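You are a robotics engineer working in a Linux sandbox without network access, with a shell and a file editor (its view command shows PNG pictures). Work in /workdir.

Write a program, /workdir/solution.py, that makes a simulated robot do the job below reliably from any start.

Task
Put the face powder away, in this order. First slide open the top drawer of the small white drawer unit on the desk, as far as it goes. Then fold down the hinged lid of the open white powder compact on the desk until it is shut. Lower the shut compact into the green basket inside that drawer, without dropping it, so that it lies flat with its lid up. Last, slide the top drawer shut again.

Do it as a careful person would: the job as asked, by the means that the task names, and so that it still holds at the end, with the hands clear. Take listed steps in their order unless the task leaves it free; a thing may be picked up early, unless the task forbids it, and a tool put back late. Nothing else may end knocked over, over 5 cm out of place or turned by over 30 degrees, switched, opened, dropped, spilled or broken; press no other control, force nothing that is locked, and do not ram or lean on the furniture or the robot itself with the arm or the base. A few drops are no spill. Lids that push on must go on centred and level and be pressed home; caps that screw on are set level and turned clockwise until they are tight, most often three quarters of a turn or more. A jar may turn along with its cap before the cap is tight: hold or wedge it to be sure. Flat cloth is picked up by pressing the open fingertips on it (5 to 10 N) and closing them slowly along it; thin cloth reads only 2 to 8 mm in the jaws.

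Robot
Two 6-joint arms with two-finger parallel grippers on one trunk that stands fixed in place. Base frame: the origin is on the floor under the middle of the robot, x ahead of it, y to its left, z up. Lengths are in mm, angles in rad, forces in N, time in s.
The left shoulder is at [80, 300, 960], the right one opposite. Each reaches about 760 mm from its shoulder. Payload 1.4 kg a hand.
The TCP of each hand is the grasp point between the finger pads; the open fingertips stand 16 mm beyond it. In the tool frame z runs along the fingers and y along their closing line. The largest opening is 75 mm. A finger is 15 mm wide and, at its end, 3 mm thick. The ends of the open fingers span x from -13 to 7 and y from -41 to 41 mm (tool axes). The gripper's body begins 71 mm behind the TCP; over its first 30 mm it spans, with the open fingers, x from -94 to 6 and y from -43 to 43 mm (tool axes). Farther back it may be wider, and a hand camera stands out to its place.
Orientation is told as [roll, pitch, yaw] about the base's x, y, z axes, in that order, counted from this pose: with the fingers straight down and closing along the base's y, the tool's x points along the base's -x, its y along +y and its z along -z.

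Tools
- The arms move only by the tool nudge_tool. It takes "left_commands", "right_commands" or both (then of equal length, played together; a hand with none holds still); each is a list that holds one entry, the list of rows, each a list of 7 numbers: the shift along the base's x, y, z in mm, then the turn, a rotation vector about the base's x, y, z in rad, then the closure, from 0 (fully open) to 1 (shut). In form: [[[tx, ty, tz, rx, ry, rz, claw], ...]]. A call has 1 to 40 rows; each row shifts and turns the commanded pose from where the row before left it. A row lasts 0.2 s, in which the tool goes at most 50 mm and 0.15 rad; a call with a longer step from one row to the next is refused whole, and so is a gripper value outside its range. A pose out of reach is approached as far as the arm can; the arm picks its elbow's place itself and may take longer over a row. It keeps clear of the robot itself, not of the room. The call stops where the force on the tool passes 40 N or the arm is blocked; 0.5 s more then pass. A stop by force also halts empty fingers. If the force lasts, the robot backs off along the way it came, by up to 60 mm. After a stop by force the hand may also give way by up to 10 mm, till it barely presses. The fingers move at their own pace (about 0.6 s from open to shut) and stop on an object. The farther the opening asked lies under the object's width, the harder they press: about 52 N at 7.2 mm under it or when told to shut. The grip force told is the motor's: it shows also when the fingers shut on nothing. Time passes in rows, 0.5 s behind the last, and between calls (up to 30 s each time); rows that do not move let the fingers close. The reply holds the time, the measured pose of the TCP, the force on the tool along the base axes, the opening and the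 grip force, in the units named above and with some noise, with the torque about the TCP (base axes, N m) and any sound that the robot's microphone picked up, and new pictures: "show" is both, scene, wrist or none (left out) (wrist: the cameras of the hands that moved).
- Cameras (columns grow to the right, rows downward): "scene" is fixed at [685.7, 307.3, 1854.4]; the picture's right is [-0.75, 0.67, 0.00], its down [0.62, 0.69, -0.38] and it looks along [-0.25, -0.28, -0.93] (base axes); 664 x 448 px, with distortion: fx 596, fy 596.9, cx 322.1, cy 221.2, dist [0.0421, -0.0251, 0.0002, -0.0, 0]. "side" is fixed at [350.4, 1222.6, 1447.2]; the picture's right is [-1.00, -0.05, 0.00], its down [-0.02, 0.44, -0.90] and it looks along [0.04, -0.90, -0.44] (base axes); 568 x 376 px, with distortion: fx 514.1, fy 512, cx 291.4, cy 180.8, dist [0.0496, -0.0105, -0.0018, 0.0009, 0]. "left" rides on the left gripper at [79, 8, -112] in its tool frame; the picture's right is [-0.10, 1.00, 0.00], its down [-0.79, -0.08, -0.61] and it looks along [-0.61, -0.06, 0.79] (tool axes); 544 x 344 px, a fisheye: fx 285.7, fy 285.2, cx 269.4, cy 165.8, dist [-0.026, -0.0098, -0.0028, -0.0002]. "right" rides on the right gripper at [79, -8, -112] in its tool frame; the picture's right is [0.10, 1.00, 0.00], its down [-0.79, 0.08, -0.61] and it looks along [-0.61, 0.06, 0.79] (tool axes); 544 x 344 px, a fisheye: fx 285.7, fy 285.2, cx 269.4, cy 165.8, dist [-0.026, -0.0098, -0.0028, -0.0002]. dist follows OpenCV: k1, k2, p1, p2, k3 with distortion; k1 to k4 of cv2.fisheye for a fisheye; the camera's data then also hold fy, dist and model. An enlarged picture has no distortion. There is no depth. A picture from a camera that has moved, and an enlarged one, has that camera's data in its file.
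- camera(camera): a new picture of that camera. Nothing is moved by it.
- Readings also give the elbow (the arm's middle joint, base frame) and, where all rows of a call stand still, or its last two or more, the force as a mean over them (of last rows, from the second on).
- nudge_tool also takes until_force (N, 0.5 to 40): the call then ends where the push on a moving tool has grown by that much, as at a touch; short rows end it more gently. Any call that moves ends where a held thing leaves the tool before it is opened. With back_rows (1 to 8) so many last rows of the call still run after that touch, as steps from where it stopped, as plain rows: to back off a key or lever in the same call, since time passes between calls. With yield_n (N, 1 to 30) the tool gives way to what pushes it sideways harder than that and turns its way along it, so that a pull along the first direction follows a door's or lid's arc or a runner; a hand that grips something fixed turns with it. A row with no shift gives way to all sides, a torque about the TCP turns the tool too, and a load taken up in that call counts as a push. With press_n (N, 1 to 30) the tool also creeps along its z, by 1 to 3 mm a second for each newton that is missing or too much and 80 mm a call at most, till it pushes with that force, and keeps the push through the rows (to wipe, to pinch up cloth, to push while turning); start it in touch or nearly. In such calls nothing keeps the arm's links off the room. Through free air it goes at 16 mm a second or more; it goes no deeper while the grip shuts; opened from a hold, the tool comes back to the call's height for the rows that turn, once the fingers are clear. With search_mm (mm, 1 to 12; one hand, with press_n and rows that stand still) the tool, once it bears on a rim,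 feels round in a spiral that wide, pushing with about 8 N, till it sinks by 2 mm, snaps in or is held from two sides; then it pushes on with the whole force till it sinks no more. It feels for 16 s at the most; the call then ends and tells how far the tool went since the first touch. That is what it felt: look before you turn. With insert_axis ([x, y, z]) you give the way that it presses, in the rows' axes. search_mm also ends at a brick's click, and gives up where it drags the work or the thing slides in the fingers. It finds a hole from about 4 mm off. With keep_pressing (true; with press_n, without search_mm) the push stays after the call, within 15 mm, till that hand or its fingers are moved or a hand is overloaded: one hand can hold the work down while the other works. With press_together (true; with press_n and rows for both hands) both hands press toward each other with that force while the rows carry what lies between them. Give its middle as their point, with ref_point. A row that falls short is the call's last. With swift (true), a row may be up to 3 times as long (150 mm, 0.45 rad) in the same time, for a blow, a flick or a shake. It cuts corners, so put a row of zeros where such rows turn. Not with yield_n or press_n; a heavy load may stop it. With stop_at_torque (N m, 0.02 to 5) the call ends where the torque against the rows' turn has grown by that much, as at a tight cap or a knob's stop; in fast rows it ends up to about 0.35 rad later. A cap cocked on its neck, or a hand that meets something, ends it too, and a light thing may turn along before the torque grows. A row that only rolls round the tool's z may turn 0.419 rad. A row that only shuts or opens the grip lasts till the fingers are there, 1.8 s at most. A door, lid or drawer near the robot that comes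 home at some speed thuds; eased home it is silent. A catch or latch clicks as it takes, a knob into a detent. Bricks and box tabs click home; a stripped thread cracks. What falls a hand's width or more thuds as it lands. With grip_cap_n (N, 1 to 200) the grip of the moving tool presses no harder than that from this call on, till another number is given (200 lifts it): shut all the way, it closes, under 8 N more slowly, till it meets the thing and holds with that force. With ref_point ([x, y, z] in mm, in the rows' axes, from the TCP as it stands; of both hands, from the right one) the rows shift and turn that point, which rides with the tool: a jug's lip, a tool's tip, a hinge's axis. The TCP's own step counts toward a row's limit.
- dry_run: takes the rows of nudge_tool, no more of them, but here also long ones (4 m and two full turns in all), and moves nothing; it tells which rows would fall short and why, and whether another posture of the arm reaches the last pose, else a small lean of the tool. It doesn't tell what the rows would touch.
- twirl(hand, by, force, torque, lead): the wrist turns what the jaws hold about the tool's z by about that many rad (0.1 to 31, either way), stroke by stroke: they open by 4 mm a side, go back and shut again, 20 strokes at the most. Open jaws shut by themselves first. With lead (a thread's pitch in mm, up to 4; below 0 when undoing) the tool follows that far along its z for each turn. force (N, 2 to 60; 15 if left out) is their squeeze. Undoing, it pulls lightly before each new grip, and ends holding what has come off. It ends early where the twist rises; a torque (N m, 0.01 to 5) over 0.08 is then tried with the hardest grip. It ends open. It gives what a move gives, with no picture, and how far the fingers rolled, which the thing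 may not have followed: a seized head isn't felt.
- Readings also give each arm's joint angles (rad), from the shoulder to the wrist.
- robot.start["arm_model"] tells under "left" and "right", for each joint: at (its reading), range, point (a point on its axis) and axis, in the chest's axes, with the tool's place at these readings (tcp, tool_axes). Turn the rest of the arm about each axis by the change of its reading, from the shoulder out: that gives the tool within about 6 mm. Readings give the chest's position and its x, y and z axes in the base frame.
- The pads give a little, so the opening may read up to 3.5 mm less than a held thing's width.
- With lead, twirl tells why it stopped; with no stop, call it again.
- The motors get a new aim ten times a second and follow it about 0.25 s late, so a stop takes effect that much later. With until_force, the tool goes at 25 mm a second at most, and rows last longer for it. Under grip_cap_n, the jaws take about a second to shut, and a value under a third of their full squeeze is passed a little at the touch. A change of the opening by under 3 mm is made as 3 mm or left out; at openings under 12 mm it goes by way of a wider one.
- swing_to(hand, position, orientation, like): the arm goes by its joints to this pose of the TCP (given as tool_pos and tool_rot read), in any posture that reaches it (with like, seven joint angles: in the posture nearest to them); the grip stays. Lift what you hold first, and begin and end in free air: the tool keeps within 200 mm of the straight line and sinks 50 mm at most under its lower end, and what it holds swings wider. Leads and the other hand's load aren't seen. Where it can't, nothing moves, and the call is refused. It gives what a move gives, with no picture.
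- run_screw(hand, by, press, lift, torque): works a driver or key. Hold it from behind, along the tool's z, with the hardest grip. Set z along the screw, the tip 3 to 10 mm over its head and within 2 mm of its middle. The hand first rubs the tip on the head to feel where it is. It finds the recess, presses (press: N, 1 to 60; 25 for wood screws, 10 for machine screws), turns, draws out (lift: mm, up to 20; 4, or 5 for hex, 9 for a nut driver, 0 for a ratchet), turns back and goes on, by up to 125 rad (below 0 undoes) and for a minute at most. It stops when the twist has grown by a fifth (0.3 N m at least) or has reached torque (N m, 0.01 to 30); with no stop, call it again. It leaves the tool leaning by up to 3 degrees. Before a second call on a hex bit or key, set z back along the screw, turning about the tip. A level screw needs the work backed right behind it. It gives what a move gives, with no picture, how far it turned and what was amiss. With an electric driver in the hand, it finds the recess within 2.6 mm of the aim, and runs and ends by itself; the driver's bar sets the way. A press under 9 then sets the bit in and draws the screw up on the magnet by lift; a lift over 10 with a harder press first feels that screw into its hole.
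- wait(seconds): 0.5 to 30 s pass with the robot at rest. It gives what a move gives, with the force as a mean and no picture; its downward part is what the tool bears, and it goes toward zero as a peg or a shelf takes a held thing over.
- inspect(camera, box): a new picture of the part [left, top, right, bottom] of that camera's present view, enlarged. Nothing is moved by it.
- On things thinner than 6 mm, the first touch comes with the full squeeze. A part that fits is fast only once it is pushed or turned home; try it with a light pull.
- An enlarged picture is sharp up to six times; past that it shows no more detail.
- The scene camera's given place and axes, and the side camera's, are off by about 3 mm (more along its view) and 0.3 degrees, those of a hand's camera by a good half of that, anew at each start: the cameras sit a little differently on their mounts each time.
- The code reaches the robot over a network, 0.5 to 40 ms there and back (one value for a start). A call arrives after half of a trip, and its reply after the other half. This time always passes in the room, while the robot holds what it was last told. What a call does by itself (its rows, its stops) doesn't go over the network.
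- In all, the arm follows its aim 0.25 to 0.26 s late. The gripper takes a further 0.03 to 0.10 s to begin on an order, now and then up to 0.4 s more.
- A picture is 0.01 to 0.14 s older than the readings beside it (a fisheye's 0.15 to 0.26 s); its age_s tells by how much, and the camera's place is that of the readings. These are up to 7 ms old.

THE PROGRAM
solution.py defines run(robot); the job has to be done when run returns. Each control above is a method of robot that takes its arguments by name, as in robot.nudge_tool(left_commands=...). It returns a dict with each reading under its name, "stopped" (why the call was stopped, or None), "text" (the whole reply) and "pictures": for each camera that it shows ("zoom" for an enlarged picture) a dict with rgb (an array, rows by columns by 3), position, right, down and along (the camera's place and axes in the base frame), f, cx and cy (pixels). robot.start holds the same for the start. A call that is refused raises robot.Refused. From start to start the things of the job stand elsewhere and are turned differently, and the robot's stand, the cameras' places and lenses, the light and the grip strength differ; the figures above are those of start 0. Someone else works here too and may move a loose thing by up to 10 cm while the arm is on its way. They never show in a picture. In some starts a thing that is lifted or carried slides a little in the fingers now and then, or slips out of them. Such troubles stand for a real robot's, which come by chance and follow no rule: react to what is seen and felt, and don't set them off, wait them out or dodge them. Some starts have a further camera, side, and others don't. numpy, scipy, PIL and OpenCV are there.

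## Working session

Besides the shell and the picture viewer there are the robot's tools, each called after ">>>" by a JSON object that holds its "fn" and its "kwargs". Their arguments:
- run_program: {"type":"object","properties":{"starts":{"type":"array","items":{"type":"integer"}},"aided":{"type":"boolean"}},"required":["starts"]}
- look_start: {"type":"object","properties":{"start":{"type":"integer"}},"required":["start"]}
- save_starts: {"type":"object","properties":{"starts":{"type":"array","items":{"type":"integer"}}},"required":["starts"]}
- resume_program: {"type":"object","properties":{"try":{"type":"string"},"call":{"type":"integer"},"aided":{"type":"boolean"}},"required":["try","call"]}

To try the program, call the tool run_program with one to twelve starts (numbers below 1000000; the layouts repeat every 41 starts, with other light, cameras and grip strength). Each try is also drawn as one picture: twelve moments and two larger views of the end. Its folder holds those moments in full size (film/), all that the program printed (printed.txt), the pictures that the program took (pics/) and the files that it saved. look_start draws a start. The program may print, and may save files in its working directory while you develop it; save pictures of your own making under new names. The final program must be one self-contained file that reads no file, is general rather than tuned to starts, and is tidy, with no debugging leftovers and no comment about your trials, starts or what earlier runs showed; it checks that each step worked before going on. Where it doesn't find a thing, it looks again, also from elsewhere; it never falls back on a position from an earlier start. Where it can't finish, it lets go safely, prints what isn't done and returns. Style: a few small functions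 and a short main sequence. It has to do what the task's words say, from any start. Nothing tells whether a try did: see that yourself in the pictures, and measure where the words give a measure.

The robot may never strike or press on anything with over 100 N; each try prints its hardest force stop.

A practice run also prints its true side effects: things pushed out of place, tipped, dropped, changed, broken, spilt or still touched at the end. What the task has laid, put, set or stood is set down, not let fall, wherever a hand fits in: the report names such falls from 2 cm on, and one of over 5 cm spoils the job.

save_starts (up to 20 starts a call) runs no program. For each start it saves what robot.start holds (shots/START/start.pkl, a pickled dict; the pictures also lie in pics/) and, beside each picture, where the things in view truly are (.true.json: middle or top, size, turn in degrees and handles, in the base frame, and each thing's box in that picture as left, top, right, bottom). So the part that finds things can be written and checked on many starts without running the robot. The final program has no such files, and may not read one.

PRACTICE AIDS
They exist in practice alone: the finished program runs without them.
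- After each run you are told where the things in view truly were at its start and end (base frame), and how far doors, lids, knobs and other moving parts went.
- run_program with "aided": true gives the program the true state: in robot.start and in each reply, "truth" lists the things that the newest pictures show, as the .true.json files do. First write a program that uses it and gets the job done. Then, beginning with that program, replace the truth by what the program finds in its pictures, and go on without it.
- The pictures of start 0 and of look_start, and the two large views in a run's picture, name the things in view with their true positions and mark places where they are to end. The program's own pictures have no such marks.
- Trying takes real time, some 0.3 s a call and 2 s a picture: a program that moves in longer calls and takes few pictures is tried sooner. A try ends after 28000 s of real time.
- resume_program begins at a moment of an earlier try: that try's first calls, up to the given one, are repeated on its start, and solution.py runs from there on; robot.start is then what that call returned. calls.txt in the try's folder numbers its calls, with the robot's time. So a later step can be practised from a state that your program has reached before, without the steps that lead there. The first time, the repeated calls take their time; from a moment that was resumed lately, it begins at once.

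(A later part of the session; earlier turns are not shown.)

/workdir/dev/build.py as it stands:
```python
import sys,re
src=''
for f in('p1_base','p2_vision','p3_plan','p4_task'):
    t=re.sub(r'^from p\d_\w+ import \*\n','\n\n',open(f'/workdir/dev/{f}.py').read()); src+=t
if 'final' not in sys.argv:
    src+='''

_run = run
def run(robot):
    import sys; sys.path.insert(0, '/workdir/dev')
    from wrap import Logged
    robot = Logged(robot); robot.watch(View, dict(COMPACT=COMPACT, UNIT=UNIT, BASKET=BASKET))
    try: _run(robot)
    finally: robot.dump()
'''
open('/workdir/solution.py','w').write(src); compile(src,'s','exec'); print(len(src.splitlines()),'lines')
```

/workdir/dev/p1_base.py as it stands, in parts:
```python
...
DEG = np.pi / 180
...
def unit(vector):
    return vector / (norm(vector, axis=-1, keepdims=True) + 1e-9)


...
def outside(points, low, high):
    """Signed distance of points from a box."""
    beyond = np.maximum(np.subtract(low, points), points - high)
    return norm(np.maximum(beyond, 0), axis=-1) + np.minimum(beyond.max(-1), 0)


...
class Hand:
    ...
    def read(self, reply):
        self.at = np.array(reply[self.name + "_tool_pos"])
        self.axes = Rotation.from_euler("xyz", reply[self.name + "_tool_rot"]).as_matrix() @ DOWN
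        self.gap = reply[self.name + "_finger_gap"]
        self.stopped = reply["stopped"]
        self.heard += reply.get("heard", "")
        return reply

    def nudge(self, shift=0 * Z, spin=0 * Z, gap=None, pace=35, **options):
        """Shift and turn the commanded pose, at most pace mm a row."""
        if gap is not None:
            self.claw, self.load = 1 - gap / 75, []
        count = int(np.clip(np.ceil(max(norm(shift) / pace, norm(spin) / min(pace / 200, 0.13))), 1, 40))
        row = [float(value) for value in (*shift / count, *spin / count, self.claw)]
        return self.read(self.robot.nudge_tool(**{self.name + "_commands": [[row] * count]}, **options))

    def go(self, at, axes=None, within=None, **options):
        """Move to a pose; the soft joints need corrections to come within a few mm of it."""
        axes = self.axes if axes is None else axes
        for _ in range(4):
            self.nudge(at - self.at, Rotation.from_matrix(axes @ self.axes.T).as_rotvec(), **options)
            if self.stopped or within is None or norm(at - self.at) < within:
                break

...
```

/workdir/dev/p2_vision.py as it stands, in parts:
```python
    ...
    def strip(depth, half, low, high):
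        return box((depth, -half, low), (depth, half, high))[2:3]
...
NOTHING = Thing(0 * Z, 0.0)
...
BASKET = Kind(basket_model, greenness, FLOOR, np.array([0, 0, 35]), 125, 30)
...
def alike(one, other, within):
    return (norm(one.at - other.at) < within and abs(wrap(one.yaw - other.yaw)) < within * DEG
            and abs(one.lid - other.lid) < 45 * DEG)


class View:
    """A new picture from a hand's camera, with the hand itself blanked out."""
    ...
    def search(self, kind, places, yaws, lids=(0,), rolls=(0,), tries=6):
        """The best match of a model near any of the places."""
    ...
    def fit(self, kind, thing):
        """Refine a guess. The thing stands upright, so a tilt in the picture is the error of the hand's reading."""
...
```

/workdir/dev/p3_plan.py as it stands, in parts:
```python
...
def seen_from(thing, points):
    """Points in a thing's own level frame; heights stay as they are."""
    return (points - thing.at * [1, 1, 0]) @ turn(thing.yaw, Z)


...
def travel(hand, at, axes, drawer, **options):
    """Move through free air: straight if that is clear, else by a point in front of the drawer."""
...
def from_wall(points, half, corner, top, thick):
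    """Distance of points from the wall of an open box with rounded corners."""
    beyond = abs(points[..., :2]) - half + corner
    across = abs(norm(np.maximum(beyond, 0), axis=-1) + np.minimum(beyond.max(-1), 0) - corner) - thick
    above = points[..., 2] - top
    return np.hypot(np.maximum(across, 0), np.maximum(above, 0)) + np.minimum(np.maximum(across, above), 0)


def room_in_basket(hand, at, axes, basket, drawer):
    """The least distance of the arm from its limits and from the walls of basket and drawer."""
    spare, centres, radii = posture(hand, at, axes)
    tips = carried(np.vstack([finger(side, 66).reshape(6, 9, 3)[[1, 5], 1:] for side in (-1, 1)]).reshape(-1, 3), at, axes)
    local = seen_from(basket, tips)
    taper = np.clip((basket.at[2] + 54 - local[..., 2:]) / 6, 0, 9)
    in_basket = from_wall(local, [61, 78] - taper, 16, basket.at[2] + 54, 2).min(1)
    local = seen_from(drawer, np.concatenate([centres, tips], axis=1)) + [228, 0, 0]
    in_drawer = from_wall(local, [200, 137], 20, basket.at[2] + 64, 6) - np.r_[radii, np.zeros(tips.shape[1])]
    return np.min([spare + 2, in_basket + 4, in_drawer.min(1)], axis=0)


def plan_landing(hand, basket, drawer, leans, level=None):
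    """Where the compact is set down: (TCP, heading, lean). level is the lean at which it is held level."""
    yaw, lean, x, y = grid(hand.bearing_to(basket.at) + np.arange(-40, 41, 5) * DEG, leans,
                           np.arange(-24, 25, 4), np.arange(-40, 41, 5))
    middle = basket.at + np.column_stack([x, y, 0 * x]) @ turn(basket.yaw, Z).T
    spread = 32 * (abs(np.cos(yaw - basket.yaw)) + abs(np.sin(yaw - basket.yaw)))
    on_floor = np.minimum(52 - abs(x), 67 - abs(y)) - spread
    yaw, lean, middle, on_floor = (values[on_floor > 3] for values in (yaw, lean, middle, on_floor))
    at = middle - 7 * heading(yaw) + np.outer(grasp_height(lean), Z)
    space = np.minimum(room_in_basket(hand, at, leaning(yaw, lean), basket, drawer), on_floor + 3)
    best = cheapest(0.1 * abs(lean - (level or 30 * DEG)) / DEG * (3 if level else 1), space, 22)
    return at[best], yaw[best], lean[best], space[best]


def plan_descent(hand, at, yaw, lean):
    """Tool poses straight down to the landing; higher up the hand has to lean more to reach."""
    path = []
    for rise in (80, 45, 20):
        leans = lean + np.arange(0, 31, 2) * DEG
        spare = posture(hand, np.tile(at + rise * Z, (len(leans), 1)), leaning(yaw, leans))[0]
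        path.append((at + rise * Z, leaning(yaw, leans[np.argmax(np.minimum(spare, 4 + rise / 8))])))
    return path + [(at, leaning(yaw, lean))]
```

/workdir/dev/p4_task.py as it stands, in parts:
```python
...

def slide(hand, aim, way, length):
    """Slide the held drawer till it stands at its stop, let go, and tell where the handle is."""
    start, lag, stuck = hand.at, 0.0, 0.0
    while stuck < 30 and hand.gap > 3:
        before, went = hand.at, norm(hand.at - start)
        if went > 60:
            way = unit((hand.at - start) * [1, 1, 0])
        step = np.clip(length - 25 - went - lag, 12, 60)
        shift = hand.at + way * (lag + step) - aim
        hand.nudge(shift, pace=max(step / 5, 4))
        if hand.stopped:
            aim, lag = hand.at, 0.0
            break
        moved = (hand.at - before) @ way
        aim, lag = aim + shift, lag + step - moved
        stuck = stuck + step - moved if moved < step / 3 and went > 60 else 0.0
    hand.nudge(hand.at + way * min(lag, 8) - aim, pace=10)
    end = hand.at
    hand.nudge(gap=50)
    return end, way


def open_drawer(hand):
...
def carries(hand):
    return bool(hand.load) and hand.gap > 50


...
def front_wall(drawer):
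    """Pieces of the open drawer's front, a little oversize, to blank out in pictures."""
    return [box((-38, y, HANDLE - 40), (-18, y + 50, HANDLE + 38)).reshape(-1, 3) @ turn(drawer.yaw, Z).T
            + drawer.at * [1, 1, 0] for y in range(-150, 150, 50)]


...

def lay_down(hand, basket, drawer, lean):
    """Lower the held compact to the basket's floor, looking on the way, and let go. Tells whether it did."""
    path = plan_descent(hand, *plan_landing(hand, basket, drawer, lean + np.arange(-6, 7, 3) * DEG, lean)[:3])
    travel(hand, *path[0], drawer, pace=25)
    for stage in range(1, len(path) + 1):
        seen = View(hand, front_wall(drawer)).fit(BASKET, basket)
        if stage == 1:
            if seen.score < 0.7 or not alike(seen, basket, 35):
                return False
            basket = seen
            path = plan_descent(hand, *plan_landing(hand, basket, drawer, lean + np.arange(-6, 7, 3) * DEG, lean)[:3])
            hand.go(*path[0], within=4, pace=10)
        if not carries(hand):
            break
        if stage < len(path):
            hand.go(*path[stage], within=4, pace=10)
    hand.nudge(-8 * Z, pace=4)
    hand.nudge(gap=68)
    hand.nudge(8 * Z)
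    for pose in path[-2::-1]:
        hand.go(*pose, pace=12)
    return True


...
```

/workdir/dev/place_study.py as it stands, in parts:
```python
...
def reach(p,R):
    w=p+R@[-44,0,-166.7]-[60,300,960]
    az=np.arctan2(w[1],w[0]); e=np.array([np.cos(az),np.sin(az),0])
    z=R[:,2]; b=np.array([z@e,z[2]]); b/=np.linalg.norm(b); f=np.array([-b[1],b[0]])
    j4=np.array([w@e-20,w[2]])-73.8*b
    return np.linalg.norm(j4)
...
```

View /tmp/m.png

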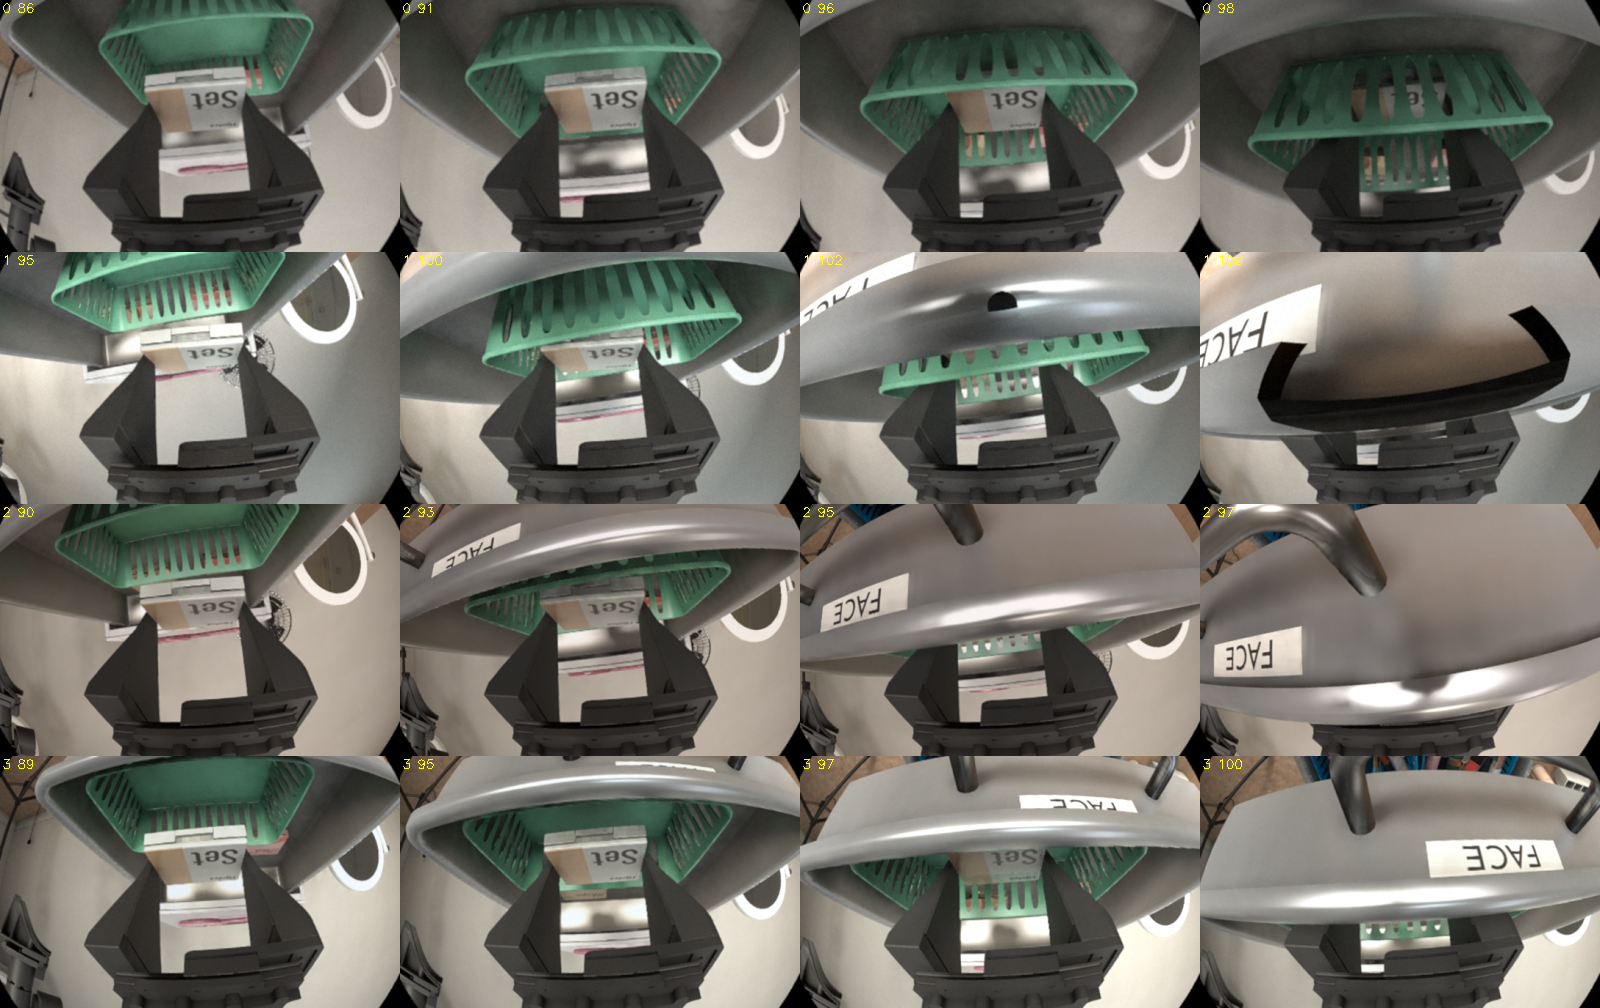

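```bash
cd /workdir/dev; cat > ed.py <<'E'
def sub(f,a,b):
    f='/workdir/dev/'+f; s=open(f).read(); assert s.count(a)==1,(f,a,s.count(a)); open(f,'w').write(s.replace(a,b))
def func(f,name,text):
    import re
    f='/workdir/dev/'+f; s=open(f).read()
    m=re.search(r'^def '+name+r'\(.*?(?=\n\n\n|\n*\Z)',s,re.S|re.M); assert m,name
    open(f,'w').write(s[:m.start()]+text.strip('\n')+s[m.end():])
E
python3 - <<'E'
from ed import *
sub('p1_base.py','''        self.gap = reply[self.name + "_finger_gap"]
''','''        self.gap, self.force = reply[self.name + "_finger_gap"], np.array(reply[self.name + "_force"])
''')
func('p4_task.py','slide','''
def slide(hand, aim, way, length):
    """Slide the held drawer till it stands at its stop, let go, and tell where the handle is."""
    start, lag, stuck = hand.at, 0.0, 0.0
    while stuck < (5 if -hand.force @ way > 18 else 30) and hand.gap > 3:
        before, went = hand.at, norm(hand.at - start)
        if went > 60:
            way = unit((hand.at - start) * [1, 1, 0])
        step = np.clip(length - 15 - went - lag, 9, 60)
        shift = hand.at + way * (lag + step) - aim
        hand.nudge(shift, pace=step / 7)
        if hand.stopped:
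            aim, lag = hand.at, 0.0
            break
        moved = (hand.at - before) @ way
        aim, lag = aim + shift, lag + step - moved
        stuck = stuck + step - moved if moved < step / 3 and went > 60 else 0.0
    hand.nudge(hand.at + way * min(lag, 8) - aim, pace=10)
    end = hand.at
    hand.nudge(gap=50)
    return end, way
''')
func('p4_task.py','lay_down','''
def lay_down(hand, basket, drawer, lean):
    """Lower the held compact to the basket's floor and let go. Backs out and tells False if the basket has moved."""
    path = plan_descent(hand, basket, drawer, lean)
    travel(hand, *path[0], drawer, pace=25)
    for stage, pose in enumerate(path):
        hand.go(*path[stage], within=4, pace=10)
        seen = View(hand, front_wall(drawer)).fit(BASKET, basket) if stage < 2 else NOTHING
        moved = seen is not NOTHING and (seen.score < 0.7 or not alike(seen, basket, 30 - 15 * stage))
        if moved or hand.stopped or not carries(hand) or hand.at[2] > path[stage][0][2] + 15:
            break
        if stage == 0 and seen is not NOTHING:
            basket, path = seen, plan_descent(hand, seen, drawer, lean)
            hand.go(*path[0], within=4, pace=10)
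    else:
        hand.nudge(-8 * Z, pace=4)
        hand.nudge(gap=68)
        hand.nudge(12 * Z)
    for pose in path[:stage][::-1]:
        hand.go(*pose, pace=12)
    return not hand.load
''')
sub('p4_task.py','for stage, pose in enumerate(path):','for stage in range(len(path)):')
sub('p3_plan.py','''def plan_descent(hand, at, yaw, lean):
    """Tool poses straight down to the landing; higher up the hand has to lean more to reach."""
    path = []
''','''def plan_descent(hand, basket, drawer, level):
    """Tool poses straight down to the landing; higher up the hand has to lean more to reach."""
    at, yaw, lean = plan_landing(hand, basket, drawer, level + np.arange(-6, 7, 3) * DEG, level)
    path = []
''')
sub('p3_plan.py','return at[best], yaw[best], lean[best], space[best]','return at[best], yaw[best], lean[best]')
sub('p3_plan.py','''    local = seen_from(drawer, np.concatenate([centres, tips], axis=1)) + [228, 0, 0]
    in_drawer = from_wall(local, [200, 137], 20, basket.at[2] + 64, 6) - np.r_[radii, np.zeros(tips.shape[1])]
''','''    local = seen_from(drawer, np.concatenate([centres, tips], axis=1))
    in_drawer = np.minimum(from_wall(local + [228, 0, 0], [200, 137], 20, basket.at[2] + 64, 6),
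                           outside(local, (-30, -42, 0), (4, 42, basket.at[2] + 36))) - np.r_[radii, np.zeros(tips.shape[1])]
''')
E
cd ..; python3 dev/build.py; cat /tmp/p.py | head -40
```

```text
826 lines
import sys,time; sys.path.insert(0,'/workdir/dev')
from p3_plan import *
import p3_plan
from kin import load,truth,Arm
np.set_printoptions(precision=0,suppress=True,linewidth=170)
class Sim(Hand):
    def __init__(s,S): s.base=np.array([60,300,960.]); s.at=np.array([300,450,1000.]); s.axes=leaning(0,0); s.gap=75; s.arm=Arm(S,'left'); s.q=None; s.n=0; s.bad=[]; s.name='left'
    def go(s,at,axes,**k):
        for p,R in zip(*between((s.at,s.axes),(at,axes),np.array([.33,.66,1]))):
            s.q,e=s.arm.ik(p,R,s.q)
            if e>2: s.bad.append((s.tag,round(e)))
        s.at,s.axes=at,axes; s.n+=1
p3_plan.View=lambda *a:None
for s in range(30):
    T=truth(s); H=Sim(load(s)); out=heading(135*DEG)
    D=Thing(np.array(T['face drawer']['handles'][0])+320*out,135*DEG)
    c=T['setting powder compact']; C=Thing(np.array(c['centre'])-4*Z,(c['yaw']-90)*DEG,100*DEG)
    o=f'{s:2d}'
    try:
        if 'green basket' in T:
            g=T['green basket']; B=Thing((np.array(g['centre'])+320*out)*[1,1,0]+FLOOR*Z,g['yaw']*DEG)
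            H.tag='bl'; look_at(H,D.at-130*out,260,D); cam=H.at+H.axes@[79,8,-112]; o+=f' bl{seen_from(D,cam)}'
        H.tag='ov'; look_at(H,work_spot(D)-60*heading(90*DEG),400,D)
        H.tag='cl'; look_at(H,C.at,300,D); o+=f' cl{H.at+H.axes@[79,8,-112]-C.at}'
        lid,side,lean=plan_pinch(H,C,D); at=lid_pose(hinge_of(C),C.yaw,C.lid,1,0)[0]; axes=lid_pose(0,C.yaw,lid,side,lean)[1]
        o+=f' pinch {lid/DEG:.0f} {side} {lean/DEG:.0f} r{room(H,at[None],axes[None],D)[0]:.0f}'
        H.tag='tp'; n=H.n; travel(H,at-55*axes[:,2],axes,D); o+=f' n{H.n-n}'; H.go(at,axes)
        carry,fold=plan_carry(H,C,D,lid,side,lean); o+=f' carry r{room(H,*carry,D,4).min():.0f} fold r{room(H,*fold,D,4).min():.0f}'
        H.tag='carry'
        for p in zip(*carry): H.go(*p)
        H.tag='fold'
        for p in zip(*fold): H.go(*p)
        H.go(H.at-55*H.axes[:,2],H.axes)
        H.tag='l2'; look_at(H,work_spot(D),260,D)
        if 'green basket' in T:
            t0=time.time(); at,yaw,lean,sp=plan_landing(H,B,D,np.arange(18,47,3)*DEG); path=plan_descent(H,at,yaw,lean)
            o+=f' land {yaw/DEG:.0f} {lean/DEG:.0f} r{sp:.0f} {time.time()-t0:.1f}s hov{np.degrees(np.arccos(-path[0][1][2,2])):.0f}'
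            H.go(work_spot(D)+120*Z,leaning(0,lean)); H.tag='hov'; n=H.n; travel(H,*path[0],D); o+=f' n{H.n-n}'; H.tag='desc'
            for p in path: H.go(*p)
    except Failed as e: o+=f' FAILED {H.tag}'
```

>>> {"fn": "run_program", "kwargs": {"starts": [4,5,6,7,8,9,10,11], "aided": true}}

```text
start 4: the program ran to its end; ended at 207 s after 133 calls; force stops 1, the hardest at 40 N; side effects: none; picture: runs/013_start4/film.png
truly, at the start (base frame, mm): face drawer middle [815.0, -320.0, 939.0], slid to 0.0 (shut 0.0, open 320.0); setting powder compact lid middle [425.0, 269.0, 758.0], turned to 100.0 degrees (shut 0.0, open 125.0); setting powder compact middle [392.0, 251.0, 724.0], turned -61.0 degrees; green basket middle [792.0, -243.0, 948.0], turned -152.0 degrees; champagne-cased red lipstick middle [571.0, -210.0, 772.0], turned -144.0 degrees; lilac-cased currant lipstick middle [570.0, -212.0, 752.0], turned -136.0 degrees; champagne-cased red lipstick cap middle [594.0, -240.0, 771.0], turned -144.0 degrees; clear-capped coral lipstick cap middle [552.0, -172.0, 756.0], turned 49.0 degrees; clear-capped coral lipstick bullet middle [552.0, -172.0, 757.0], slid to 33.0 (shut -1.0, open 34.0); navy-cased mocha lipstick cap middle [480.0, -128.0, 740.0], turned -152.0 degrees; clear-capped coral lipstick sleeve middle [567.0, -184.0, 759.0], turned to 810.0 degrees (shut 0.0, open 810.0); clear-capped coral lipstick middle [580.0, -195.0, 761.0], turned 49.0 degrees; lilac-cased currant lipstick cap middle [596.0, -239.0, 752.0], turned -136.0 degrees; pink-cased rose lipstick cap middle [434.0, -85.0, 760.0], turned -141.0 degrees; copper lip gloss middle [570.0, -189.0, 738.0], turned -138.0 degrees; navy-cased mocha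 lipstick middle [465.0, -98.0, 740.0], turned -152.0 degrees
truly, at the end (base frame, mm): face drawer middle [815.0, -320.0, 939.0], slid to 0.0 (shut 0.0, open 320.0); setting powder compact lid middle [792.0, -229.0, 932.0], turned to -0.0 degrees (shut 0.0, open 125.0); setting powder compact middle [792.0, -229.0, 926.0], turned -143.0 degrees; green basket middle [785.0, -240.0, 948.0], turned -154.0 degrees; mulberry lip cream middle [651.0, -60.0, 783.0], turned -138.0 degrees; gold-cased chestnut lipstick middle [614.0, -91.0, 757.0], turned -138.0 degrees; mauve-cased crimson lipstick middle [579.0, -143.0, 758.0], turned -137.0 degrees; lip balm tube cap middle [550.0, -32.0, 763.0], turned -142.0 degrees; black-cased berry liquid lipstick middle [612.0, -144.0, 756.0], turned -139.0 degrees; coral lip gloss middle [647.0, -103.0, 757.0], turned -141.0 degrees; rust lip liner cap middle [529.0, -83.0, 754.0], turned -111.0 degrees; gold-capped cinnamon lipstick middle [639.0, -65.0, 757.0], turned -141.0 degrees; lip drawer middle [589.0, -94.0, 747.0], slid to 320.0 (shut 0.0, open 320.0); clear-capped dusky pink lipstick cap middle [523.0, -65.0, 758.0], turned -117.0 degrees; gold-cased chestnut lipstick cap middle [641.0, -122.0, 757.0], turned -138.0 degrees; pale pink lip gloss cap middle [562.0, 3.0, 759.0], turned -141.0 degrees
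truly, parts that move: face drawer slides from 0 (shut) to 320 (open) mm: 0 at the start, 0 to 320 on the way, 0 at the end; setting powder compact lid turns from 0 (shut) to 125 (open) degrees: 100 at the start, -0 to 100 on the way, -0 at the end; clear-capped coral lipstick bullet slides from -1 (shut) to 34 (open) mm: 33 at the start, 33 to 33 on the way, 33 at the end; clear-capped coral lipstick sleeve turns from 0 (shut) to 810 (open) degrees: 810 at the start, 810 to 810 on the way, 810 at the end; clear-capped dusky pink lipstick sleeve turns from 0 (shut) to 540 (open) degrees: 270 at the start, 270 to 270 on the way, 270 at the end; clear-capped dusky pink lipstick bullet slides from -1 (shut) to 23 (open) mm: 11 at the start, 11 to 11 on the way, 11 at the end; lip drawer slides from 0 (shut) to 320 (open) mm: 320 at the start, 320 to 320 on the way, 320 at the end; green eyeshadow palette lid turns from 0 (shut) to 125 (open) degrees: -0 at the start, -0 to -0 on the way, -0 at the end

start 5: the program ran to its end; ended at 265 s after 176 calls; force stops 2, the hardest at 41 N; side effects: none; picture: runs/013_start5/film.png
truly, at the start (base frame, mm): face drawer middle [815.0, -249.0, 939.0], slid to 0.0 (shut 0.0, open 320.0); setting powder compact lid middle [260.0, 257.0, 758.0], turned to 100.0 degrees (shut 0.0, open 125.0); setting powder compact middle [293.0, 274.0, 724.0], turned 117.0 degrees; champagne-cased red lipstick middle [571.0, -140.0, 772.0], turned -144.0 degrees; champagne-cased red lipstick cap middle [594.0, -169.0, 771.0], turned -144.0 degrees; rose lip tint middle [523.0, 97.0, 751.0], turned -140.0 degrees; lilac-cased currant lipstick middle [570.0, -142.0, 752.0], turned -136.0 degrees; lilac-cased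 currant lipstick cap middle [596.0, -168.0, 752.0], turned -136.0 degrees; clear lip gloss middle [579.0, 131.0, 752.0], turned -138.0 degrees; pale pink lip gloss middle [546.0, 94.0, 759.0], turned -141.0 degrees; mini lip gloss middle [518.0, 87.0, 738.0], turned -136.0 degrees; white basket middle [629.0, 361.0, 748.0], turned -132.0 degrees; yellow lip oil middle [564.0, 98.0, 755.0], turned -145.0 degrees; peach shimmer lip gloss middle [594.0, 129.0, 764.0], turned -138.0 degrees; bronze-cased brown lipstick middle [448.0, 63.0, 739.0], turned 136.0 degrees; clear-capped coral lipstick sleeve middle [567.0, -114.0, 759.0], turned to 810.0 degrees (shut 0.0, open 810.0)
truly, at the end (base frame, mm): face drawer middle [589.0, -23.0, 939.0], slid to 320.0 (shut 0.0, open 320.0); setting powder compact lid middle [552.0, 71.0, 932.0], turned to -0.0 degrees (shut 0.0, open 125.0); setting powder compact middle [552.0, 71.0, 926.0], turned -131.0 degrees; green basket middle [570.0, 70.0, 948.0], turned 135.0 degrees; bronze-cased brown lipstick middle [448.0, 63.0, 739.0], turned 136.0 degrees; nude liquid lipstick middle [452.0, 45.0, 755.0], turned 162.0 degrees; bronze-cased brown lipstick cap middle [426.0, 41.0, 739.0], turned 136.0 degrees; pink-cased rose lipstick middle [415.0, 11.0, 752.0], turned -141.0 degrees; nude liquid lipstick cap middle [448.0, 32.0, 755.0], turned 162.0 degrees; brick red lip lacquer middle [515.0, 74.0, 749.0], turned -137.0 degrees; clear-capped taupe lipstick middle [482.0, 48.0, 739.0], turned -135.0 degrees; pale pink lip gloss middle [546.0, 94.0, 759.0], turned -141.0 degrees; cream-cased nude lipstick middle [456.0, 21.0, 739.0], turned 138.0 degrees; lip balm tube middle [527.0, 68.0, 762.0], turned -142.0 degrees; yellow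 lip oil middle [564.0, 98.0, 755.0], turned -145.0 degrees; pink-cased rose lipstick cap middle [434.0, -14.0, 760.0], turned -141.0 degrees
truly, parts that move: face drawer slides from 0 (shut) to 320 (open) mm: 0 at the start, 0 to 320 on the way, 320 at the end; setting powder compact lid turns from 0 (shut) to 125 (open) degrees: 100 at the start, -0 to 100 on the way, -0 at the end; clear-capped coral lipstick sleeve turns from 0 (shut) to 810 (open) degrees: 810 at the start, 810 to 810 on the way, 810 at the end; clear-capped coral lipstick bullet slides from -1 (shut) to 34 (open) mm: 33 at the start, 33 to 33 on the way, 33 at the end; clear-capped dusky pink lipstick sleeve turns from 0 (shut) to 540 (open) degrees: 270 at the start, 270 to 270 on the way, 270 at the end; clear-capped dusky pink lipstick bullet slides from -1 (shut) to 23 (open) mm: 11 at the start, 11 to 11 on the way, 11 at the end; lip drawer slides from 0 (shut) to 320 (open) mm: 320 at the start, 320 to 320 on the way, 320 at the end; mirror head turns from -10 (shut) to 60 (open) degrees: 10 at the start, 10 to 10 on the way, 10 at the end
Not done: the compact was not found

start 6: the program ran to its end; ended at 211 s after 133 calls; force stops 1, the hardest at 40 N; side effects: none; picture: runs/013_start6/film.png
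truly, at the start (base frame, mm): face drawer middle [886.0, -249.0, 939.0], slid to 0.0 (shut 0.0, open 320.0); setting powder compact lid middle [499.0, 402.0, 758.0], turned to 100.0 degrees (shut 0.0, open 125.0); setting powder compact middle [479.0, 371.0, 724.0], turned -33.0 degrees; green basket middle [861.0, -137.0, 948.0], turned -139.0 degrees; bronze-cased brown lipstick middle [518.0, 63.0, 739.0], turned 136.0 degrees; rose lip tint middle [593.0, 97.0, 751.0], turned -140.0 degrees; nude liquid lipstick middle [523.0, 45.0, 755.0], turned 162.0 degrees; champagne-cased red lipstick middle [642.0, -140.0, 772.0], turned -144.0 degrees; bronze-cased brown lipstick cap middle [497.0, 41.0, 739.0], turned 136.0 degrees; champagne-cased red lipstick cap middle [665.0, -169.0, 771.0], turned -144.0 degrees; lilac-cased currant lipstick middle [641.0, -142.0, 752.0], turned -136.0 degrees; brick red lip lacquer middle [586.0, 74.0, 749.0], turned -137.0 degrees; navy-cased mocha lipstick cap middle [551.0, -57.0, 740.0], turned -152.0 degrees; pale pink lip gloss middle [616.0, 94.0, 759.0], turned -141.0 degrees; berry lip gloss middle [608.0, 99.0, 739.0], turned -142.0 degrees; slim gold-cased sand lipstick middle [527.0, 44.0, 737.0], turned 133.0 degrees
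truly, at the end (base frame, mm): face drawer middle [886.0, -249.0, 939.0], slid to -0.0 (shut 0.0, open 320.0); setting powder compact lid middle [868.0, -136.0, 932.0], turned to -0.0 degrees (shut 0.0, open 125.0); setting powder compact middle [868.0, -136.0, 926.0], turned -124.0 degrees; green basket middle [857.0, -139.0, 948.0], turned -138.0 degrees; mulberry lip cream middle [722.0, 11.0, 783.0], turned -138.0 degrees; gold-cased chestnut lipstick middle [685.0, -21.0, 757.0], turned -138.0 degrees; lip balm tube cap middle [620.0, 39.0, 763.0], turned -142.0 degrees; mauve-cased crimson lipstick middle [650.0, -72.0, 758.0], turned -137.0 degrees; clear-capped dusky pink lipstick cap middle [594.0, 6.0, 758.0], turned -117.0 degrees; rust lip liner cap middle [599.0, -12.0, 754.0], turned -111.0 degrees; pale pink lip gloss cap middle [633.0, 74.0, 759.0], turned -141.0 degrees; black-cased berry liquid lipstick middle [682.0, -73.0, 756.0], turned -139.0 degrees; coral lip gloss middle [718.0, -33.0, 757.0], turned -141.0 degrees; gold-capped cinnamon lipstick middle [710.0, 5.0, 757.0], turned -141.0 degrees; lip drawer middle [659.0, -23.0, 747.0], slid to 320.0 (shut 0.0, open 320.0); gold-cased chestnut lipstick cap middle [712.0, -52.0, 757.0], turned -138.0 degrees
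truly, parts that move: face drawer slides from 0 (shut) to 320 (open) mm: 0 at the start, 0 to 320 on the way, -0 at the end; setting powder compact lid turns from 0 (shut) to 125 (open) degrees: 100 at the start, -0 to 100 on the way, -0 at the end; clear-capped coral lipstick bullet slides from -1 (shut) to 34 (open) mm: 33 at the start, 33 to 33 on the way, 33 at the end; clear-capped coral lipstick sleeve turns from 0 (shut) to 810 (open) degrees: 810 at the start, 810 to 810 on the way, 810 at the end; clear-capped dusky pink lipstick sleeve turns from 0 (shut) to 540 (open) degrees: 270 at the start, 270 to 270 on the way, 270 at the end; clear-capped dusky pink lipstick bullet slides from -1 (shut) to 23 (open) mm: 11 at the start, 11 to 11 on the way, 11 at the end; lip drawer slides from 0 (shut) to 320 (open) mm: 320 at the start, 320 to 320 on the way, 320 at the end; blush compact lid turns from 0 (shut) to 125 (open) degrees: -0 at the start, -0 to -0 on the way, -0 at the end

start 7: the program ran to its end; ended at 265 s after 175 calls; force stops 1, the hardest at 40 N; side effects: none; picture: runs/013_start7/film.png
truly, at the start (base frame, mm): face drawer middle [886.0, -249.0, 939.0], slid to 0.0 (shut 0.0, open 320.0); setting powder compact lid middle [548.0, 213.0, 758.0], turned to 100.0 degrees (shut 0.0, open 125.0); setting powder compact middle [565.0, 245.0, 724.0], turned 152.0 degrees; green basket middle [856.0, -168.0, 948.0], turned -147.0 degrees; bronze-cased brown lipstick middle [518.0, 63.0, 739.0], turned 136.0 degrees; rose lip tint middle [593.0, 97.0, 751.0], turned -140.0 degrees; nude liquid lipstick middle [523.0, 45.0, 755.0], turned 162.0 degrees; champagne-cased red lipstick middle [642.0, -140.0, 772.0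], turned -144.0 degrees; bronze-cased brown lipstick cap middle [497.0, 41.0, 739.0], turned 136.0 degrees; brick red lip lacquer middle [586.0, 74.0, 749.0], turned -137.0 degrees; champagne-cased red lipstick cap middle [665.0, -169.0, 771.0], turned -144.0 degrees; lilac-cased currant lipstick middle [641.0, -142.0, 752.0], turned -136.0 degrees; pale pink lip gloss middle [616.0, 94.0, 759.0], turned -141.0 degrees; berry lip gloss middle [608.0, 99.0, 739.0], turned -142.0 degrees; navy-cased mocha lipstick cap middle [551.0, -57.0, 740.0], turned -152.0 degrees; clear lip gloss middle [649.0, 131.0, 752.0], turned -138.0 degrees
truly, at the end (base frame, mm): face drawer middle [886.0, -249.0, 939.0], slid to 0.0 (shut 0.0, open 320.0); setting powder compact lid middle [823.0, -280.0, 932.0], turned to -0.0 degrees (shut 0.0, open 125.0); setting powder compact middle [823.0, -280.0, 926.0], turned -114.0 degrees; green basket middle [808.0, -260.0, 948.0], turned -143.0 degrees; mulberry lip cream middle [722.0, 11.0, 783.0], turned -138.0 degrees; gold-cased chestnut lipstick middle [685.0, -21.0, 757.0], turned -138.0 degrees; mauve-cased crimson lipstick middle [650.0, -72.0, 758.0], turned -137.0 degrees; black-cased berry liquid lipstick middle [682.0, -73.0, 756.0], turned -139.0 degrees; lip balm tube cap middle [620.0, 39.0, 763.0], turned -142.0 degrees; coral lip gloss middle [718.0, -33.0, 757.0], turned -141.0 degrees; gold-capped cinnamon lipstick middle [710.0, 5.0, 757.0], turned -141.0 degrees; lip drawer middle [659.0, -23.0, 747.0], slid to 320.0 (shut 0.0, open 320.0); rust lip liner cap middle [599.0, -12.0, 754.0], turned -111.0 degrees; gold-cased chestnut lipstick cap middle [712.0, -52.0, 757.0], turned -138.0 degrees; clear-capped dusky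 pink lipstick cap middle [594.0, 6.0, 758.0], turned -117.0 degrees; pale pink lip gloss cap middle [633.0, 74.0, 759.0], turned -141.0 degrees
truly, parts that move: face drawer slides from 0 (shut) to 320 (open) mm: 0 at the start, 0 to 320 on the way, 0 at the end; setting powder compact lid turns from 0 (shut) to 125 (open) degrees: 100 at the start, -0 to 100 on the way, -0 at the end; clear-capped coral lipstick bullet slides from -1 (shut) to 34 (open) mm: 33 at the start, 33 to 33 on the way, 33 at the end; clear-capped coral lipstick sleeve turns from 0 (shut) to 810 (open) degrees: 810 at the start, 810 to 810 on the way, 810 at the end; clear-capped dusky pink lipstick sleeve turns from 0 (shut) to 540 (open) degrees: 270 at the start, 270 to 270 on the way, 270 at the end; clear-capped dusky pink lipstick bullet slides from -1 (shut) to 23 (open) mm: 11 at the start, 11 to 11 on the way, 11 at the end; lip drawer slides from 0 (shut) to 320 (open) mm: 320 at the start, 320 to 320 on the way, 320 at the end; green eyeshadow palette lid turns from 0 (shut) to 125 (open) degrees: -0 at the start, -0 to -0 on the way, -0 at the end

start 8: the program ran to its end; ended at 340 s after 211 calls; force stops 0; side effects: desk powder tipped; desk powder is still touched; desk powder/lid is still touched; picture: runs/013_start8/film.png
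truly, at the start (base frame, mm): face drawer middle [815.0, -320.0, 939.0], slid to 0.0 (shut 0.0, open 320.0); setting powder compact lid middle [407.0, 136.0, 758.0], turned to 100.0 degrees (shut 0.0, open 125.0); setting powder compact middle [375.0, 117.0, 724.0], turned -60.0 degrees; green basket middle [764.0, -274.0, 948.0], turned -69.0 degrees; champagne-cased red lipstick middle [571.0, -210.0, 772.0], turned -144.0 degrees; lilac-cased currant lipstick middle [570.0, -212.0, 752.0], turned -136.0 degrees; champagne-cased red lipstick cap middle [594.0, -240.0, 771.0], turned -144.0 degrees; clear-capped coral lipstick cap middle [552.0, -172.0, 756.0], turned 49.0 degrees; clear-capped coral lipstick bullet middle [552.0, -172.0, 757.0], slid to 33.0 (shut -1.0, open 34.0); navy-cased mocha lipstick cap middle [480.0, -128.0, 740.0], turned -152.0 degrees; clear-capped coral lipstick sleeve middle [567.0, -184.0, 759.0], turned to 810.0 degrees (shut 0.0, open 810.0); clear-capped coral lipstick middle [580.0, -195.0, 761.0], turned 49.0 degrees; lilac-cased currant lipstick cap middle [596.0, -239.0, 752.0], turned -136.0 degrees; pink-cased rose lipstick cap middle [434.0, -85.0, 760.0], turned -141.0 degrees; navy-cased mocha lipstick middle [465.0, -98.0, 740.0], turned -152.0 degrees; red liquid lipstick middle [590.0, -181.0, 754.0], turned -137.0 degrees
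truly, at the end (base frame, mm): face drawer middle [592.0, -97.0, 939.0], slid to 315.1 (shut 0.0, open 320.0); setting powder compact lid middle [321.0, 190.0, 896.0], turned to 0.1 degrees (shut 0.0, open 125.0); setting powder compact middle [321.0, 195.0, 891.0], turned -173.0 degrees; green basket middle [512.0, -59.0, 948.0], turned -71.0 degrees; bronze-cased brown lipstick middle [448.0, -8.0, 739.0], turned 136.0 degrees; nude liquid lipstick middle [452.0, -25.0, 755.0], turned 162.0 degrees; rose lip tint middle [523.0, 26.0, 751.0], turned -140.0 degrees; bronze-cased brown lipstick cap middle [426.0, -29.0, 739.0], turned 136.0 degrees; pink-cased rose lipstick middle [415.0, -60.0, 752.0], turned -141.0 degrees; pale pink lip gloss middle [546.0, 23.0, 759.0], turned -141.0 degrees; nude liquid lipstick cap middle [448.0, -39.0, 755.0], turned 162.0 degrees; clear-capped taupe lipstick middle [482.0, -23.0, 739.0], turned -135.0 degrees; lip balm tube middle [527.0, -3.0, 762.0], turned -142.0 degrees; yellow lip oil middle [564.0, 27.0, 755.0], turned -145.0 degrees; clear lip gloss middle [579.0, 60.0, 752.0], turned -138.0 degrees; orange liquid lipstick cap middle [586.0, 22.0, 762.0], turned 28.0 degrees
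truly, parts that move: face drawer slides from 0 (shut) to 320 (open) mm: 0 at the start, 0 to 320 on the way, 315.1 at the end; setting powder compact lid turns from 0 (shut) to 125 (open) degrees: 100 at the start, -0 to 100 on the way, 0.1 at the end; clear-capped coral lipstick bullet slides from -1 (shut) to 34 (open) mm: 33 at the start, 33 to 33 on the way, 33 at the end; clear-capped coral lipstick sleeve turns from 0 (shut) to 810 (open) degrees: 810 at the start, 810 to 810 on the way, 810 at the end; clear-capped dusky pink lipstick sleeve turns from 0 (shut) to 540 (open) degrees: 270 at the start, 270 to 270 on the way, 270 at the end; clear-capped dusky pink lipstick bullet slides from -1 (shut) to 23 (open) mm: 11 at the start, 11 to 11 on the way, 11 at the end; lip drawer slides from 0 (shut) to 320 (open) mm: 320 at the start, 320 to 320 on the way, 320 at the end; blush compact lid turns from 0 (shut) to 125 (open) degrees: -0 at the start, -0 to -0 on the way, -0 at the end
Not done: the compact was not found

start 9: the program ran to its end; ended at 209 s after 128 calls; force stops 0; side effects: none; picture: runs/013_start9/film.png
truly, at the start (base frame, mm): face drawer middle [815.0, -320.0, 939.0], slid to 0.0 (shut 0.0, open 320.0); setting powder compact lid middle [425.0, 251.0, 758.0], turned to 100.0 degrees (shut 0.0, open 125.0); setting powder compact middle [409.0, 284.0, 724.0], turned -154.0 degrees; green basket middle [708.0, -305.0, 948.0], turned 41.0 degrees; champagne-cased red lipstick middle [571.0, -210.0, 772.0], turned -144.0 degrees; lilac-cased currant lipstick middle [570.0, -212.0, 752.0], turned -136.0 degrees; champagne-cased red lipstick cap middle [594.0, -240.0, 771.0], turned -144.0 degrees;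 navy-cased mocha lipstick cap middle [480.0, -128.0, 740.0], turned -152.0 degrees; clear-capped coral lipstick cap middle [552.0, -172.0, 756.0], turned 49.0 degrees; clear-capped coral lipstick bullet middle [552.0, -172.0, 757.0], slid to 33.0 (shut -1.0, open 34.0); clear-capped coral lipstick sleeve middle [567.0, -184.0, 759.0], turned to 810.0 degrees (shut 0.0, open 810.0); clear-capped coral lipstick middle [580.0, -195.0, 761.0], turned 49.0 degrees; pink-cased rose lipstick cap middle [434.0, -85.0, 760.0], turned -141.0 degrees; lilac-cased currant lipstick cap middle [596.0, -239.0, 752.0], turned -136.0 degrees; navy-cased mocha lipstick middle [465.0, -98.0, 740.0], turned -152.0 degrees; red liquid lipstick middle [590.0, -181.0, 754.0], turned -137.0 degrees
truly, at the end (base frame, mm): face drawer middle [815.0, -320.0, 939.0], slid to -0.0 (shut 0.0, open 320.0); setting powder compact lid middle [705.0, -291.0, 932.0], turned to -0.0 degrees (shut 0.0, open 125.0); setting powder compact middle [705.0, -291.0, 926.0], turned -131.0 degrees; green basket middle [708.0, -305.0, 948.0], turned 41.0 degrees; mulberry lip cream middle [651.0, -60.0, 783.0], turned -138.0 degrees; gold-cased chestnut lipstick middle [614.0, -91.0, 757.0], turned -138.0 degrees; mauve-cased crimson lipstick middle [579.0, -143.0, 758.0], turned -137.0 degrees; lip balm tube cap middle [550.0, -32.0, 763.0], turned -142.0 degrees; black-cased berry liquid lipstick middle [612.0, -144.0, 756.0], turned -139.0 degrees; coral lip gloss middle [647.0, -103.0, 757.0], turned -141.0 degrees; rust lip liner cap middle [529.0, -83.0, 754.0], turned -111.0 degrees; clear-capped dusky pink lipstick cap middle [523.0, -65.0, 758.0], turned -117.0 degrees; lip drawer middle [589.0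, -94.0, 747.0], slid to 320.0 (shut 0.0, open 320.0); gold-capped cinnamon lipstick middle [639.0, -65.0, 757.0], turned -141.0 degrees; pale pink lip gloss cap middle [562.0, 3.0, 759.0], turned -141.0 degrees; gold-cased chestnut lipstick cap middle [641.0, -122.0, 757.0], turned -138.0 degrees
truly, parts that move: face drawer slides from 0 (shut) to 320 (open) mm: 0 at the start, 0 to 320 on the way, -0 at the end; setting powder compact lid turns from 0 (shut) to 125 (open) degrees: 100 at the start, -0 to 100 on the way, -0 at the end; clear-capped coral lipstick bullet slides from -1 (shut) to 34 (open) mm: 33 at the start, 33 to 33 on the way, 33 at the end; clear-capped coral lipstick sleeve turns from 0 (shut) to 810 (open) degrees: 810 at the start, 810 to 810 on the way, 810 at the end; clear-capped dusky pink lipstick sleeve turns from 0 (shut) to 540 (open) degrees: 270 at the start, 270 to 270 on the way, 270 at the end; clear-capped dusky pink lipstick bullet slides from -1 (shut) to 23 (open) mm: 11 at the start, 11 to 11 on the way, 11 at the end; lip drawer slides from 0 (shut) to 320 (open) mm: 320 at the start, 320 to 320 on the way, 320 at the end; green eyeshadow palette lid turns from 0 (shut) to 125 (open) degrees: -0 at the start, -0 to -0 on the way, -0 at the end

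start 10: the program ran to its end; ended at 225 s after 148 calls; force stops 1, the hardest at 40 N; side effects: none; picture: runs/013_start10/film.png
truly, at the start (base frame, mm): face drawer middle [886.0, -320.0, 939.0], slid to 0.0 (shut 0.0, open 320.0); setting powder compact lid middle [489.0, 339.0, 758.0], turned to 100.0 degrees (shut 0.0, open 125.0); setting powder compact middle [456.0, 322.0, 724.0], turned -61.0 degrees; green basket middle [805.0, -266.0, 948.0], turned -130.0 degrees; pink-cased rose lipstick cap middle [505.0, -85.0, 760.0], turned -141.0 degrees; navy-cased mocha lipstick cap middle [551.0, -128.0, 740.0], turned -152.0 degrees; navy-cased mocha lipstick middle [536.0, -98.0, 740.0], turned -152.0 degrees; champagne-cased red lipstick middle [642.0, -210.0, 772.0], turned -144.0 degrees; pink-cased rose lipstick middle [485.0, -60.0, 752.0], turned -141.0 degrees; clear-capped coral lipstick cap middle [623.0, -172.0, 756.0], turned 49.0 degrees; clear-capped coral lipstick bullet middle [623.0, -172.0, 757.0], slid to 33.0 (shut -1.0, open 34.0); lilac-cased currant lipstick middle [641.0, -212.0, 752.0], turned -136.0 degrees; clear-capped coral lipstick sleeve middle [637.0, -184.0, 759.0], turned to 810.0 degrees (shut 0.0, open 810.0); champagne-cased red lipstick cap middle [665.0, -240.0, 771.0], turned -144.0 degrees; nude liquid lipstick cap middle [519.0, -39.0, 755.0], turned 162.0 degrees; clear-capped coral lipstick middle [650.0, -195.0, 761.0], turned 49.0 degrees
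truly, at the end (base frame, mm): face drawer middle [886.0, -320.0, 939.0], slid to -0.0 (shut 0.0, open 320.0); setting powder compact lid middle [799.0, -263.0, 932.0], turned to -0.0 degrees (shut 0.0, open 125.0); setting powder compact middle [799.0, -263.0, 926.0], turned -120.0 degrees; green basket middle [799.0, -270.0, 948.0], turned -128.0 degrees; mulberry lip cream middle [722.0, -60.0, 783.0], turned -138.0 degrees; gold-cased chestnut lipstick middle [685.0, -91.0, 757.0], turned -138.0 degrees; mauve-cased crimson lipstick middle [650.0, -143.0, 758.0], turned -137.0 degrees; lip balm tube cap middle [620.0, -32.0, 763.0], turned -142.0 degrees; black-cased berry liquid lipstick middle [682.0, -144.0, 756.0], turned -139.0 degrees; coral lip gloss middle [718.0, -103.0, 757.0], turned -141.0 degrees; gold-capped cinnamon lipstick middle [710.0, -65.0, 757.0], turned -141.0 degrees; lip drawer middle [659.0, -94.0, 747.0], slid to 320.0 (shut 0.0, open 320.0); rust lip liner cap middle [599.0, -83.0, 754.0], turned -111.0 degrees; pale pink lip gloss cap middle [633.0, 3.0, 759.0], turned -141.0 degrees; clear-capped dusky pink lipstick cap middle [594.0, -65.0, 758.0], turned -117.0 degrees; gold-cased chestnut lipstick cap middle [712.0, -122.0, 757.0], turned -138.0 degrees
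truly, parts that move: face drawer slides from 0 (shut) to 320 (open) mm: 0 at the start, 0 to 320 on the way, -0 at the end; setting powder compact lid turns from 0 (shut) to 125 (open) degrees: 100 at the start, -0 to 100 on the way, -0 at the end; clear-capped coral lipstick bullet slides from -1 (shut) to 34 (open) mm: 33 at the start, 33 to 33 on the way, 33 at the end; clear-capped coral lipstick sleeve turns from 0 (shut) to 810 (open) degrees: 810 at the start, 810 to 810 on the way, 810 at the end; clear-capped dusky pink lipstick sleeve turns from 0 (shut) to 540 (open) degrees: 270 at the start, 270 to 270 on the way, 270 at the end; clear-capped dusky pink lipstick bullet slides from -1 (shut) to 23 (open) mm: 11 at the start, 11 to 11 on the way, 11 at the end; lip drawer slides from 0 (shut) to 320 (open) mm: 320 at the start, 320 to 320 on the way, 320 at the end; green eyeshadow palette lid turns from 0 (shut) to 125 (open) degrees: -0 at the start, -0 to -0 on the way, -0 at the end

start 11: the program ran to its end; ended at 321 s after 209 calls; force stops 3, the hardest at 48 N; side effects: none; picture: runs/013_start11/film.png
truly, at the start (base frame, mm): face drawer middle [850.0, -285.0, 939.0], slid to 0.0 (shut 0.0, open 320.0); setting powder compact lid middle [476.0, 160.0, 758.0], turned to 100.0 degrees (shut 0.0, open 125.0); setting powder compact middle [453.0, 132.0, 724.0], turned -40.0 degrees; green basket middle [753.0, -243.0, 948.0], turned -134.0 degrees; champagne-cased red lipstick middle [607.0, -175.0, 772.0], turned -144.0 degrees; lilac-cased currant lipstick middle [605.0, -177.0, 752.0], turned -136.0 degrees; champagne-cased red lipstick cap middle [629.0, -204.0, 771.0], turned -144.0 degrees; navy-cased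 mocha lipstick cap middle [516.0, -92.0, 740.0], turned -152.0 degrees; clear-capped coral lipstick cap middle [588.0, -137.0, 756.0], turned 49.0 degrees; clear-capped coral lipstick bullet middle [587.0, -136.0, 757.0], slid to 33.0 (shut -1.0, open 34.0); clear-capped coral lipstick sleeve middle [602.0, -149.0, 759.0], turned to 810.0 degrees (shut 0.0, open 810.0); pink-cased rose lipstick cap middle [469.0, -49.0, 760.0], turned -141.0 degrees; lilac-cased currant lipstick cap middle [631.0, -204.0, 752.0], turned -136.0 degrees; clear-capped coral lipstick middle [615.0, -160.0, 761.0], turned 49.0 degrees; navy-cased mocha lipstick middle [500.0, -63.0, 740.0], turned -152.0 degrees; red liquid lipstick middle [626.0, -146.0, 754.0], turned -137.0 degrees
truly, at the end (base frame, mm): face drawer middle [624.0, -58.0, 939.0], slid to 320.0 (shut 0.0, open 320.0); setting powder compact lid middle [502.0, 2.0, 932.0], turned to -0.0 degrees (shut 0.0, open 125.0); setting powder compact middle [502.0, 2.0, 926.0], turned -46.0 degrees; green basket middle [520.0, -18.0, 948.0], turned -135.0 degrees; bronze-cased brown lipstick middle [483.0, 28.0, 739.0], turned 136.0 degrees; bronze-cased brown lipstick cap middle [462.0, 6.0, 739.0], turned 136.0 degrees; nude liquid lipstick middle [488.0, 10.0, 755.0], turned 162.0 degrees; pink-cased rose lipstick middle [450.0, -25.0, 752.0], turned -141.0 degrees; nude liquid lipstick cap middle [483.0, -3.0, 755.0], turned 162.0 degrees; rose lip tint middle [558.0, 62.0, 751.0], turned -140.0 degrees; clear-capped taupe lipstick middle [517.0, 13.0, 739.0], turned -135.0 degrees; brick red lip lacquer middle [551.0, 39.0, 749.0], turned -137.0 degrees; pink-cased rose lipstick cap middle [469.0, -49.0, 760.0], turned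 -141.0 degrees; pale pink lip gloss middle [581.0, 58.0, 759.0], turned -141.0 degrees; lip balm tube middle [563.0, 32.0, 762.0], turned -142.0 degrees; clear-capped dusky pink lipstick middle [527.0, -14.0, 755.0], turned -117.0 degrees
truly, parts that move: face drawer slides from 0 (shut) to 320 (open) mm: 0 at the start, 0 to 320 on the way, 320 at the end; setting powder compact lid turns from 0 (shut) to 125 (open) degrees: 100 at the start, -0 to 100.5 on the way, -0 at the end; clear-capped coral lipstick bullet slides from -1 (shut) to 34 (open) mm: 33 at the start, 33 to 33 on the way, 33 at the end; clear-capped coral lipstick sleeve turns from 0 (shut) to 810 (open) degrees: 810 at the start, 810 to 810 on the way, 810 at the end; clear-capped dusky pink lipstick sleeve turns from 0 (shut) to 540 (open) degrees: 270 at the start, 270 to 270 on the way, 270 at the end; clear-capped dusky pink lipstick bullet slides from -1 (shut) to 23 (open) mm: 11 at the start, 11 to 11 on the way, 11 at the end; lip drawer slides from 0 (shut) to 320 (open) mm: 320 at the start, 320 to 320 on the way, 320 at the end; contour palette lid turns from 0 (shut) to 125 (open) degrees: -0 at the start, -0 to -0 on the way, -0 at the end
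Not done: the compact was not found
```

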